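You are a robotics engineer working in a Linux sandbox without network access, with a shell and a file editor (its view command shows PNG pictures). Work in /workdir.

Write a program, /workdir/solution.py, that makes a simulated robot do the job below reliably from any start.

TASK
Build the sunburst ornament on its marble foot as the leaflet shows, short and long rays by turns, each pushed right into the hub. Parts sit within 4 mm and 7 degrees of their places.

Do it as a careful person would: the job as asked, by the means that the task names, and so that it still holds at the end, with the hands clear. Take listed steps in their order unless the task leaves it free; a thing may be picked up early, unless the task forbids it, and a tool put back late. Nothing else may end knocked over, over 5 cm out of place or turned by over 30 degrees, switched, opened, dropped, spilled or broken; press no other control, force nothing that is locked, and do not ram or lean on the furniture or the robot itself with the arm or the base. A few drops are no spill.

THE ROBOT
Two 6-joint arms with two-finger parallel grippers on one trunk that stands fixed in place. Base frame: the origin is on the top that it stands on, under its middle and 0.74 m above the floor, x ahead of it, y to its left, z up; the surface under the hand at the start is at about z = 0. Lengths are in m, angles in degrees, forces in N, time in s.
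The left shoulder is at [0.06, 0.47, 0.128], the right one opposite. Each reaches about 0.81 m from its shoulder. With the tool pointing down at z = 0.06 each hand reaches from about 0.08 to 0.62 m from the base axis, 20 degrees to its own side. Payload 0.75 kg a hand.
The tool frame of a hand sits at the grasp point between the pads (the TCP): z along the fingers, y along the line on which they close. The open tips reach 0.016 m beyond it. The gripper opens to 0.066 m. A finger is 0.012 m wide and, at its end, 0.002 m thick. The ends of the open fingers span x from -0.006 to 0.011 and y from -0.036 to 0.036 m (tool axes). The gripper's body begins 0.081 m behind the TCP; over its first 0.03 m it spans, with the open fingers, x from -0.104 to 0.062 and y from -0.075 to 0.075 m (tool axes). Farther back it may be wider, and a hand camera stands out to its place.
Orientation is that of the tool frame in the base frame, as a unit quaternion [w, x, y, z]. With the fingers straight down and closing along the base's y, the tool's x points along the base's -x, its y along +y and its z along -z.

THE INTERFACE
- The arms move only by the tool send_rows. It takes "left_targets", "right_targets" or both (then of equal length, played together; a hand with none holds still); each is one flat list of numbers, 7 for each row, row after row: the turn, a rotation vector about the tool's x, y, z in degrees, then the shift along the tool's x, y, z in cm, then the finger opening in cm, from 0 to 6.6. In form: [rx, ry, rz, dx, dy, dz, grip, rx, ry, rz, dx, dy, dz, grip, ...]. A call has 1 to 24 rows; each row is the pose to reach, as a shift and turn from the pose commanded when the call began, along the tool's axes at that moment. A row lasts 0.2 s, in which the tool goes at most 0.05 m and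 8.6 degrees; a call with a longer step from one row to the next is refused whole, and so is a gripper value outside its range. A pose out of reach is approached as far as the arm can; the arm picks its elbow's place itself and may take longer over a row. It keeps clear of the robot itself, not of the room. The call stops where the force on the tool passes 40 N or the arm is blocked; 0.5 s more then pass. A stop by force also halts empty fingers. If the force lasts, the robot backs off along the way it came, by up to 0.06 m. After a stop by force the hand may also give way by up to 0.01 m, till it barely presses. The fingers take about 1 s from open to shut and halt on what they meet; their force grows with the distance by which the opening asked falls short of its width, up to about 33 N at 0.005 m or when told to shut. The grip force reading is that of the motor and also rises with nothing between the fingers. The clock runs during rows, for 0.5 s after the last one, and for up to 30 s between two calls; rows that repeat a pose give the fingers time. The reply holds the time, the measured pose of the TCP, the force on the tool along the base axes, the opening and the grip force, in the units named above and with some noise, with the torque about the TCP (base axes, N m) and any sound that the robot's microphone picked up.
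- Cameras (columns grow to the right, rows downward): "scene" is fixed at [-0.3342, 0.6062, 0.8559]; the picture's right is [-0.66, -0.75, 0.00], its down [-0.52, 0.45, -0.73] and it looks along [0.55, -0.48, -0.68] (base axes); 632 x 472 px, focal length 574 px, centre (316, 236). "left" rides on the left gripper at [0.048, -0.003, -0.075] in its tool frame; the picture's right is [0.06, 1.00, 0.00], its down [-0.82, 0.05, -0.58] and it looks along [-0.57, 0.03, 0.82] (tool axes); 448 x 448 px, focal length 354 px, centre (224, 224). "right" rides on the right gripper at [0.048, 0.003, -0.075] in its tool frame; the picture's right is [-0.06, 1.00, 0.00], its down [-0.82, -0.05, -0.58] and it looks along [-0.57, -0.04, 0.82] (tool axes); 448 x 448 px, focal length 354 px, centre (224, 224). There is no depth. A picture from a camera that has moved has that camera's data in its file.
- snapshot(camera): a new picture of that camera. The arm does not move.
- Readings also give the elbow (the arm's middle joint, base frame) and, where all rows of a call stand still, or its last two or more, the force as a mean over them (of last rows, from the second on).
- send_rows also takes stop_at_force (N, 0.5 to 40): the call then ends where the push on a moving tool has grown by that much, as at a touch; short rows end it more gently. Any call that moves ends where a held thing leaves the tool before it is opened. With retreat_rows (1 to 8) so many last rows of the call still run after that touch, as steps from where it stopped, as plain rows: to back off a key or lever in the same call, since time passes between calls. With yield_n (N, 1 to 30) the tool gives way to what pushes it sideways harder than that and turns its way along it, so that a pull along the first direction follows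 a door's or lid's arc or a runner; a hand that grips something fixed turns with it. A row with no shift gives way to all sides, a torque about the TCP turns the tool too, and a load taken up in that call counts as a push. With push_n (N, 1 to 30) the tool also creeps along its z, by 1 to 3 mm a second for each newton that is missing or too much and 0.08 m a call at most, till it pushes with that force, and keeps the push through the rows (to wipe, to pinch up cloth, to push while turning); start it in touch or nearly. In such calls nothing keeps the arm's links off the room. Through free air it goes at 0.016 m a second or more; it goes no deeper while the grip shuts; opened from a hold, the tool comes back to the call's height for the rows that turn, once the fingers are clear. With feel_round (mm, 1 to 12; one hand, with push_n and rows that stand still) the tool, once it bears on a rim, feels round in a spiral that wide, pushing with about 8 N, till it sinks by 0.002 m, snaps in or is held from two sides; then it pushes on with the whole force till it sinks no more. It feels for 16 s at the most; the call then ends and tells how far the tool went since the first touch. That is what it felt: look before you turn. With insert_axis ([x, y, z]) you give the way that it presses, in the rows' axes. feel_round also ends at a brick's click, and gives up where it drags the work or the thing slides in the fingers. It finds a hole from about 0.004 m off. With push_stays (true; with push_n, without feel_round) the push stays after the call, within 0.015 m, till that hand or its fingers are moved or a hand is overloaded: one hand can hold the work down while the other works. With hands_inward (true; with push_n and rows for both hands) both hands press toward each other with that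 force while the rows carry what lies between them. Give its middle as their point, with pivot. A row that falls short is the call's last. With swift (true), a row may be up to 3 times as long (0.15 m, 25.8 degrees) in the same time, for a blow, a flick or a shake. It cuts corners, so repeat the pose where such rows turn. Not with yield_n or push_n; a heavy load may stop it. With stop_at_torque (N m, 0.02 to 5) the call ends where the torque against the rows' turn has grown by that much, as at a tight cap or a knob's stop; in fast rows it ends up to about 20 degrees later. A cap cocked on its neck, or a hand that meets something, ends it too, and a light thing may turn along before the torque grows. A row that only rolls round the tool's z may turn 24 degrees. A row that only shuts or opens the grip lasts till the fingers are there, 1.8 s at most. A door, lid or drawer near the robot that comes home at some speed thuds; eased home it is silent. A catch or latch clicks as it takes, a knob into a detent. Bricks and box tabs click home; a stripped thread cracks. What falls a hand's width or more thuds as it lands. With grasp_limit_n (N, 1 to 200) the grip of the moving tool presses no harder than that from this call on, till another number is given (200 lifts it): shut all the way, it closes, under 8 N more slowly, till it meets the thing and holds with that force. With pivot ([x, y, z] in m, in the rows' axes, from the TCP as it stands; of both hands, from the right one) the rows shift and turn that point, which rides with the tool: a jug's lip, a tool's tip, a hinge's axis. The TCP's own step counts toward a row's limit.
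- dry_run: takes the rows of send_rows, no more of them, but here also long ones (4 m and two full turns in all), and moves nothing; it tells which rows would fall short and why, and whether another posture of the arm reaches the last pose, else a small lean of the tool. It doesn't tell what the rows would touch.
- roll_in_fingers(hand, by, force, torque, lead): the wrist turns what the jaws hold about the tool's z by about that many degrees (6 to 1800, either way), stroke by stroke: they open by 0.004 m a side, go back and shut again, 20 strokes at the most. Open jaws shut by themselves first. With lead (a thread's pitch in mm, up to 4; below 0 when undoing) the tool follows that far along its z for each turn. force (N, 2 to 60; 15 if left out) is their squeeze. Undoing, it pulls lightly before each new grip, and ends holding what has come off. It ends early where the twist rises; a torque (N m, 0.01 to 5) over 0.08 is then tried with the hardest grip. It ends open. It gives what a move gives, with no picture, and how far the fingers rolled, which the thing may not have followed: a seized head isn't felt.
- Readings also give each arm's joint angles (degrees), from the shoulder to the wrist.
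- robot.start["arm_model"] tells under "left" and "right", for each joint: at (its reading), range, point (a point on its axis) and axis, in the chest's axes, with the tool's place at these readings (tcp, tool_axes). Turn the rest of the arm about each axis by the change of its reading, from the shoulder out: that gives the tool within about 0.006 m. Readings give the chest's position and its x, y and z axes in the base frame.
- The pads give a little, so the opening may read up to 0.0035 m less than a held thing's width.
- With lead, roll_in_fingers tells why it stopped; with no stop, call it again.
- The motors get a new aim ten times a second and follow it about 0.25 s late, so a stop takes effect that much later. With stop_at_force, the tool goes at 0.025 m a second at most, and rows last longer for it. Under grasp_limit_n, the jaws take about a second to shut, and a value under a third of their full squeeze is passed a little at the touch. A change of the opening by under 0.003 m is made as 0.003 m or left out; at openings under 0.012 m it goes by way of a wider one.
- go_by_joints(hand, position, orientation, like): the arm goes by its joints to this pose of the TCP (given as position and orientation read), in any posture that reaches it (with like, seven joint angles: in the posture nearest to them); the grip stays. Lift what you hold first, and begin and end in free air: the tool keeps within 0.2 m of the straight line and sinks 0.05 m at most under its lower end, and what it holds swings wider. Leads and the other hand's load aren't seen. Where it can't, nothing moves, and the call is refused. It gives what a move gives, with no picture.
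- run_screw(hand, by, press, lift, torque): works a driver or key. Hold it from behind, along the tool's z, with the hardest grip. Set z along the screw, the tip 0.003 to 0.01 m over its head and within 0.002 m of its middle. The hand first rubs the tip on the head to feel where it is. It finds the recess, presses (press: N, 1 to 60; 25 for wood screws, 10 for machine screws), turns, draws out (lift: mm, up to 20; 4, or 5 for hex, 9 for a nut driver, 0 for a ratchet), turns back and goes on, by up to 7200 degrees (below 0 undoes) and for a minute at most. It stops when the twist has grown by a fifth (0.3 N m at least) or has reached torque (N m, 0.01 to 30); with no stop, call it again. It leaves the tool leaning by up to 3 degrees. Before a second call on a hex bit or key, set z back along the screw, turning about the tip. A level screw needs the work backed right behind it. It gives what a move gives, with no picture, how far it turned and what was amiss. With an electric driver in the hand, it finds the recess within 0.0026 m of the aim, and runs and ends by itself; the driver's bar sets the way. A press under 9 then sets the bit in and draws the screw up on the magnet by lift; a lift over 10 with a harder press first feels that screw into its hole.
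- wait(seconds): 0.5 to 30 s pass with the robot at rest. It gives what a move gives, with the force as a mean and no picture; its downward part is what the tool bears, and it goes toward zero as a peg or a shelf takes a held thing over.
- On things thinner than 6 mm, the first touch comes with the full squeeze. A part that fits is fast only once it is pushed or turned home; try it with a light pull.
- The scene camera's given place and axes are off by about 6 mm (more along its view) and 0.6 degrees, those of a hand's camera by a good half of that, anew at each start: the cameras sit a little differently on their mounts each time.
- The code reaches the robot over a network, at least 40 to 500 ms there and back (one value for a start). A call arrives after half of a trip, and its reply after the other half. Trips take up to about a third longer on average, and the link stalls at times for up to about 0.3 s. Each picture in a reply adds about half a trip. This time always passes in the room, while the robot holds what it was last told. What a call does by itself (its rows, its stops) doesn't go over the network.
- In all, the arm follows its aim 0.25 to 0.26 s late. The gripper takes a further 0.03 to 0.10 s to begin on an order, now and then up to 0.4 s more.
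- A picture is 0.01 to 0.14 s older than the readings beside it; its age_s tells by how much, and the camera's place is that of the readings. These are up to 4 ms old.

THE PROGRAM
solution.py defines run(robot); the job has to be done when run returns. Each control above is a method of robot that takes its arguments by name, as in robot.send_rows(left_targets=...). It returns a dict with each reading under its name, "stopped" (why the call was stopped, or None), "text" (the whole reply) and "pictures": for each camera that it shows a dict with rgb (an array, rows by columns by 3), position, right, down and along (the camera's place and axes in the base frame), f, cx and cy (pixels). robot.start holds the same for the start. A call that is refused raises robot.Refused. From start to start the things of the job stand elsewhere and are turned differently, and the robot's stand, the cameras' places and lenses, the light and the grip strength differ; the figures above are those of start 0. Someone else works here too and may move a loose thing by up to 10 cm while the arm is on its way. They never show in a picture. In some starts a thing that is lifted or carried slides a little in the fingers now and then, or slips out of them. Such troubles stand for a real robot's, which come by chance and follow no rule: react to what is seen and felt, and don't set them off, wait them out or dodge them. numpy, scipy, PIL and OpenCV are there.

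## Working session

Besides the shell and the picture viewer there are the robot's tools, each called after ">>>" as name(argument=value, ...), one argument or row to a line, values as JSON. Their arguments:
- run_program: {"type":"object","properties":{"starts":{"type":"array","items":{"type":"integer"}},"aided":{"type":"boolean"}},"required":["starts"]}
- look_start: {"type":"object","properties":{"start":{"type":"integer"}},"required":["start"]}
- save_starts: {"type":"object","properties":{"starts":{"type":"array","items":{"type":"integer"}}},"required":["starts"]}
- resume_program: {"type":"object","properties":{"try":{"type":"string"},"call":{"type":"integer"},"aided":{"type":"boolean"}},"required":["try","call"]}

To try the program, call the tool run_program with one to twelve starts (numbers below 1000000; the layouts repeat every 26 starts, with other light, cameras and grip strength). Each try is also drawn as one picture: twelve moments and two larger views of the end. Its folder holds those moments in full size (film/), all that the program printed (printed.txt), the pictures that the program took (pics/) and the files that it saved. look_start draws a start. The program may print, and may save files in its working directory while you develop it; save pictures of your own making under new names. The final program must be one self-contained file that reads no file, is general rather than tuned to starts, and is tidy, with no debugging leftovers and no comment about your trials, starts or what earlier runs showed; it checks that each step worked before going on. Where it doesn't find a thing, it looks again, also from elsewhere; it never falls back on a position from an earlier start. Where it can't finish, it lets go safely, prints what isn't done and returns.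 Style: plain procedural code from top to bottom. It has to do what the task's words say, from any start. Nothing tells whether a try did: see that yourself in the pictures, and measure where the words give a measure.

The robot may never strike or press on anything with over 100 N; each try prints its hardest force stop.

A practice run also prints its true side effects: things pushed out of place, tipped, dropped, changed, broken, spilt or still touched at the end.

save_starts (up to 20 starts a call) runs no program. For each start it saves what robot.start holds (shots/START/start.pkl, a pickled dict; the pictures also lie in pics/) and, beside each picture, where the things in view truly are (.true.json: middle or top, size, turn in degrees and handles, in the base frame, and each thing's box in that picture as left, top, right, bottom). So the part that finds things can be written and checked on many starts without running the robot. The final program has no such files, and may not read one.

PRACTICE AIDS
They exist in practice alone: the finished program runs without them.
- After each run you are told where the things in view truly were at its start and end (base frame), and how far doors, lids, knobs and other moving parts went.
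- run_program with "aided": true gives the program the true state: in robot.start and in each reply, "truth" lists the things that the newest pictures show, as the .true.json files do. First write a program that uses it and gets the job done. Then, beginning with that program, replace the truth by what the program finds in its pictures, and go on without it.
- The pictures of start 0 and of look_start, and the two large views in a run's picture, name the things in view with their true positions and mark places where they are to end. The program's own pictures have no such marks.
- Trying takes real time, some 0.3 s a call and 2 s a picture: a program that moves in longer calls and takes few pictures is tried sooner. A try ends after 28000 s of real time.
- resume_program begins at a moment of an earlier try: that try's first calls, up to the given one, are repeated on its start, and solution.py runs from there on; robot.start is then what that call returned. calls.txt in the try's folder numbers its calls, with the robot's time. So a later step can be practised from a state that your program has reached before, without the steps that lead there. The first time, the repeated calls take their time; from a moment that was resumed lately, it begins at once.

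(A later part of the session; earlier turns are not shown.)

View /workdir/start0/pics/000_scene.png

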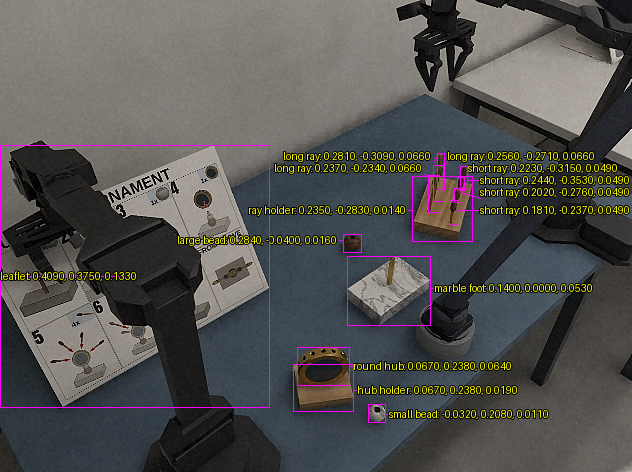

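>>> run_program(
  starts=[10,1],
)

```text
start 10: the program ran to its end; ended at 985 s after 518 calls; force stops 0; side effects: sunburst ray1 is still touched; picture: runs/018_start10/film.png
truly, at the start (base frame, m): large bead middle [0.232, 0.004, 0.016], turned -49.0 degrees; small bead middle [0.306, 0.085, 0.011], turned -100.0 degrees; round hub middle [0.212, 0.267, 0.064], turned -101.0 degrees; short ray middle [0.227, -0.117, 0.049], turned -129.0 degrees; long ray middle [0.251, -0.167, 0.066], turned -129.0 degrees; short ray middle [0.2, -0.151, 0.049], turned -129.0 degrees; long ray middle [0.224, -0.199, 0.066], turned -129.0 degrees; short ray middle [0.172, -0.185, 0.049], turned -129.0 degrees; long ray middle [0.199, -0.237, 0.066], turned -129.0 degrees; short ray middle [0.144, -0.219, 0.049], turned -129.0 degrees; marble foot middle [0.14, 0.1, 0.053], turned -90.0 degrees; hub holder middle [0.212, 0.267, 0.019], turned -101.0 degrees; ray holder middle [0.206, -0.184, 0.014], turned -129.0 degrees; leaflet middle [0.466, 0.413, 0.133], turned -76.0 degrees
truly, at the end (base frame, m): large bead middle [0.14, 0.101, 0.048], turned -57.0 degrees; small bead middle [0.141, 0.1, 0.075], turned -164.0 degrees; round hub middle [0.139, 0.099, 0.127], turned -90.0 degrees; short ray middle [0.138, 0.07, 0.178], turned -167.0 degrees; long ray middle [0.263, -0.421, 0.285], turned 103.0 degrees; short ray middle [0.137, 0.122, 0.181], turned 151.0 degrees; long ray middle [0.136, 0.037, 0.172], turned -113.0 degrees; short ray middle [0.138, 0.155, 0.145], turned 164.0 degrees; long ray middle [0.199, -0.237, 0.066], turned -129.0 degrees; short ray middle [0.138, 0.04, 0.14], turned -36.0 degrees; leaflet middle [0.466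, 0.413, 0.133], turned -76.0 degrees; hub holder middle [0.211, 0.267, 0.019], turned -101.0 degrees; ray holder middle [0.206, -0.184, 0.014], turned -129.0 degrees
 509 left largebead:0.91/0 smallbead:0.66/0 hub:0.07/0 hub:0.47/6 hub:0.48/1 sr0:0.26/16 sr1:0.46/1 sr2:0.18/2 sr3:0.11/2 lr0:0.20/3 lr0:0.50/14 lr0:0.51/4 lr1:0.14/2
[510 t962 r2038] pic 510 right leaflet:0.84/0 hub:0.58/2 hub:0.70/2 hub:0.53/4 sr0:0.32/1 lr0:0.36/1 lr0:0.43/1 lr0:0.32/1
[510 t962 r2038]    seen  [-9.56 -1.42 22.86] tilt 3.9 +-0.66
[513 t972 r2063] go move_to_view left [-59.  13.  82. -35.  97.  -2.] cost 7.7 best 7.7 of 76
[514 t972 r2065] pic 514 left rH:0.84/2 largebead:0.52/8 hub:0.30/14 hub:0.53/5 hub:0.49/1 sr0:0.50/6 sr3:0.79/1 lr0:0.35/1 lr0:0.50/6 lr0:0.49/1 lr1:0.23/1 lr2:0.61/0
[515 t972 r2070] pic 515 right leaflet:0.84/0 sr0:0.74/2 lr0:0.17/2 lr0:0.18/2 lr0:0.14/3 lr1:0.20/3
[515 t972 r2070]    seen  [-5.14 -4.29 19.23] tilt 3.7 +-2.24
the long ray can't be lined up
[515 t972 r2070] TROUBLE Failed("the long ray can't be lined up") lost set()
[515 t972 r2070] CHECKPOINT recovered
not done: [('long ray', 2), ('long ray', -2), ('long ray', 0)]
[518 t985 r2094]    foot on None [140.59  98.67  -0.17] rot [  0.03  -0.03 -89.93]
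[518 t985 r2094]    hub holder on None [211.17 265.78  -0.13] rot [   0.04   -0.   -100.71]
[518 t985 r2094]    ray holder on None [ 205.52 -186.21   -0.11] rot [   0.09   -0.21 -129.29]
[518 t985 r2094]    leaflet on None [468.3  417.12   0.05] rot [ -0.03   0.06 -76.01]
[518 t985 r2094]    large bead on foot [-0.33 -0.38 48.62] rot [-0.15 -0.36 -1.75]
[518 t985 r2094]    small bead on foot [ 0.4   0.19 74.56] rot [-0.28  0.01  0.55]
[518 t985 r2094]    hub on foot [  1.83  -2.33 124.95] rot [ 2.93  2.68 -0.36]
[518 t985 r2094]    short ray 0 on hub [ 8.13  0.26 19.51] rot [-0.27 27.59 -0.53]
[518 t985 r2094]    short ray 1 on hub [-7.88  0.23 19.29] rot [  0.82 -26.71  -2.48]
[518 t985 r2094]    short ray 2 on hub [-19.96  -0.2    6.71] rot [  1.98 -75.01  -1.3 ]
[518 t985 r2094]    short ray 3 on hub [19.77  0.62  7.05] rot [-0.4  75.55 -4.85]
[518 t985 r2094]    long ray 0 on right [ 17.96  -0.14 112.88] rot [176.56  27.08 -18.97]
[518 t985 r2094]    long ray 1 on hub [17.19 -0.49 11.84] rot [-2.33 60.09  0.95]
[518 t985 r2094]    long ray 2 on ray holder [44.09 26.16  9.2 ] rot [-2.11  0.81 -0.1 ]
[518 t985 r2094]    left [ 0.02 -0.59  0.27 -0.1   0.03  2.32] +- [0.31 0.04 0.01 0.01 0.01 0.34] cam [ 0.84 -0.55  3.79] rot [-0.07 -0.04 -0.02]
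[518 t985 r2094]    right [ 0.   -0.23 -0.1  -0.12  0.54 -0.16] +- [0.31 0.04 0.02 0.01 0.01 0.31] cam [ 3.16 -2.81  6.8 ] rot [0.26 0.22 0.08]
[518 t985 r2094] END

start 1: the program ran to its end; ended at 343 s after 223 calls; force stops 0; side effects: sunburst small bead is still touched; picture: runs/018_start1/film.png
truly, at the start (base frame, m): large bead middle [0.246, 0.046, 0.016], turned -160.0 degrees; small bead middle [-0.003, 0.292, 0.011], turned -51.0 degrees; round hub middle [0.195, 0.26, 0.064], turned -69.0 degrees; short ray middle [0.191, -0.205, 0.049], turned -101.0 degrees; long ray middle [0.236, -0.239, 0.066], turned -101.0 degrees; short ray middle [0.182, -0.249, 0.049], turned -101.0 degrees; long ray middle [0.227, -0.28, 0.066], turned -101.0 degrees; short ray middle [0.174, -0.292, 0.049], turned -101.0 degrees; long ray middle [0.223, -0.324, 0.066], turned -101.0 degrees; short ray middle [0.165, -0.335, 0.049], turned -101.0 degrees; leaflet middle [0.448, 0.309, 0.133], turned -76.0 degrees; ray holder middle [0.204, -0.275, 0.014], turned -101.0 degrees; hub holder middle [0.195, 0.26, 0.019], turned -69.0 degrees
truly, at the end (base frame, m): large bead middle [0.14, 0.0, 0.049], turned -165.0 degrees; small bead middle [0.265, 0.422, 0.329], turned 131.0 degrees; round hub middle [0.195, 0.26, 0.064], turned -69.0 degrees; short ray middle [0.191, -0.205, 0.049], turned -101.0 degrees; long ray middle [0.236, -0.239, 0.066], turned -101.0 degrees; short ray middle [0.182, -0.249, 0.049], turned -101.0 degrees; long ray middle [0.227, -0.28, 0.066], turned -101.0 degrees; short ray middle [0.174, -0.292, 0.049], turned -101.0 degrees; long ray middle [0.223, -0.324, 0.066], turned -101.0 degrees; short ray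 middle [0.165, -0.335, 0.049], turned -101.0 degrees; leaflet middle [0.448, 0.309, 0.133], turned -76.0 degrees; ray holder middle [0.204, -0.275, 0.014], turned -101.0 degrees; hub holder middle [0.195, 0.26, 0.019], turned -69.0 degrees
 +-0.12
[217 t326 r629]    mouth [-0.61 -0.92 44.17] (entry 41) tilt 0.3 +-0.12 F [-1.3, 1.2, 3.2] off [ 0.    0.01 -0.13  0.14 -0.15  0.03] w 26.0
[218 t328 r632]    mouth [-1.24  0.36 44.98] (entry 41) tilt 0.4 +-0.12 F [0.0, 1.5, 3.9] off [-0.02  0.14  0.15 -0.51 -0.28  0.41] w 26.0
[219 t330 r634]    mouth [ 0.75  0.07 44.73] (entry 41) tilt 0.3 +-0.12 F [1.3, -0.6, 5.2] off [-0.    0.03 -0.03  0.24  0.13 -0.26] w 26.0
[220 t332 r637]    mouth [ 1.13  0.55 44.26] (entry 41) tilt 0.2 +-0.12 F [1.6, -1.8, 4.8] off [ 0.06 -0.24  0.5  -0.25 -0.14  0.24] w 26.0
[220 t332 r637] creep 4 calls; miss [-0.12  1.25  0.1 ] rot [0.11 0.16 0.08]
the small bead can't be lined up
[220 t332 r637] TROUBLE Failed("the small bead can't be lined up") lost set()
[220 t332 r637] CHECKPOINT recovered
not done: [('small bead', 0), ('hub', 0), ('short ray', 1), ('short ray', 3), ('short ray', -1), ('short ray', -3), ('long ray', 2), ('long ray', -2), ('long ray', 0)]
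[223 t343 r659]    foot on None [137.75  -3.61  -0.16] rot [  0.14   0.12 -90.53]
[223 t343 r659]    hub holder on None [195.3  256.33  -0.2 ] rot [  0.08   0.03 -70.05]
[223 t343 r659]    ray holder on None [ 198.8  -279.47   -0.01] rot [   0.01   -0.01 -101.59]
[223 t343 r659]    leaflet on None [452.33 310.5    0.01] rot [ -0.02   0.03 -76.2 ]
[223 t343 r659]    large bead on foot [-0.46  0.15 48.99] rot [-0.18  0.51 -4.98]
[223 t343 r659]    small bead on left [ 2.29 -0.32  9.61] rot [ -62.51 -113.66   29.69]
[223 t343 r659]    hub on hub holder [-0.2   0.22 62.38] rot [-0.17  0.25 -0.26]
[223 t343 r659]    short ray 0 on ray holder [-66.32 -26.08   8.77] rot [ 0.09 -0.05 -0.01]
[223 t343 r659]    short ray 1 on ray holder [-22.4  -26.26   8.77] rot [-0.06  0.2   0.01]
[223 t343 r659]    short ray 2 on ray holder [ 22.31 -26.26   8.78] rot [-0.01 -0.19 -0.  ]
[223 t343 r659]    short ray 3 on ray holder [ 66.25 -26.12   8.79] rot [ 0.2   0.13 -0.01]
[223 t343 r659]    long ray 0 on ray holder [-43.87  26.21   8.78] rot [1.42 1.76 0.01]
[223 t343 r659]    long ray 1 on ray holder [-0.02 26.12  8.79] rot [ 2.1  -0.19 -0.  ]
[223 t343 r659]    long ray 2 on ray holder [44.12 26.26  8.78] rot [-2.11  0.84  0.  ]
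[223 t343 r659]    left [-0.32 -0.05 -0.53 -0.57 -0.03  3.21] +- [0.31 0.15 0.09 0.03 0.04 0.34] cam [ 3.68 -1.8   3.95] rot [-0.25  0.13 -0.1 ]
[223 t343 r659]    right [ 0.09 -0.26  0.28 -2.36  2.    3.11] +- [0.31 0.09 0.03 0.01 0.01 0.34] cam [ 1.2   1.64 -1.63] rot [0.24 0.13 0.05]
[223 t343 r659] END
```

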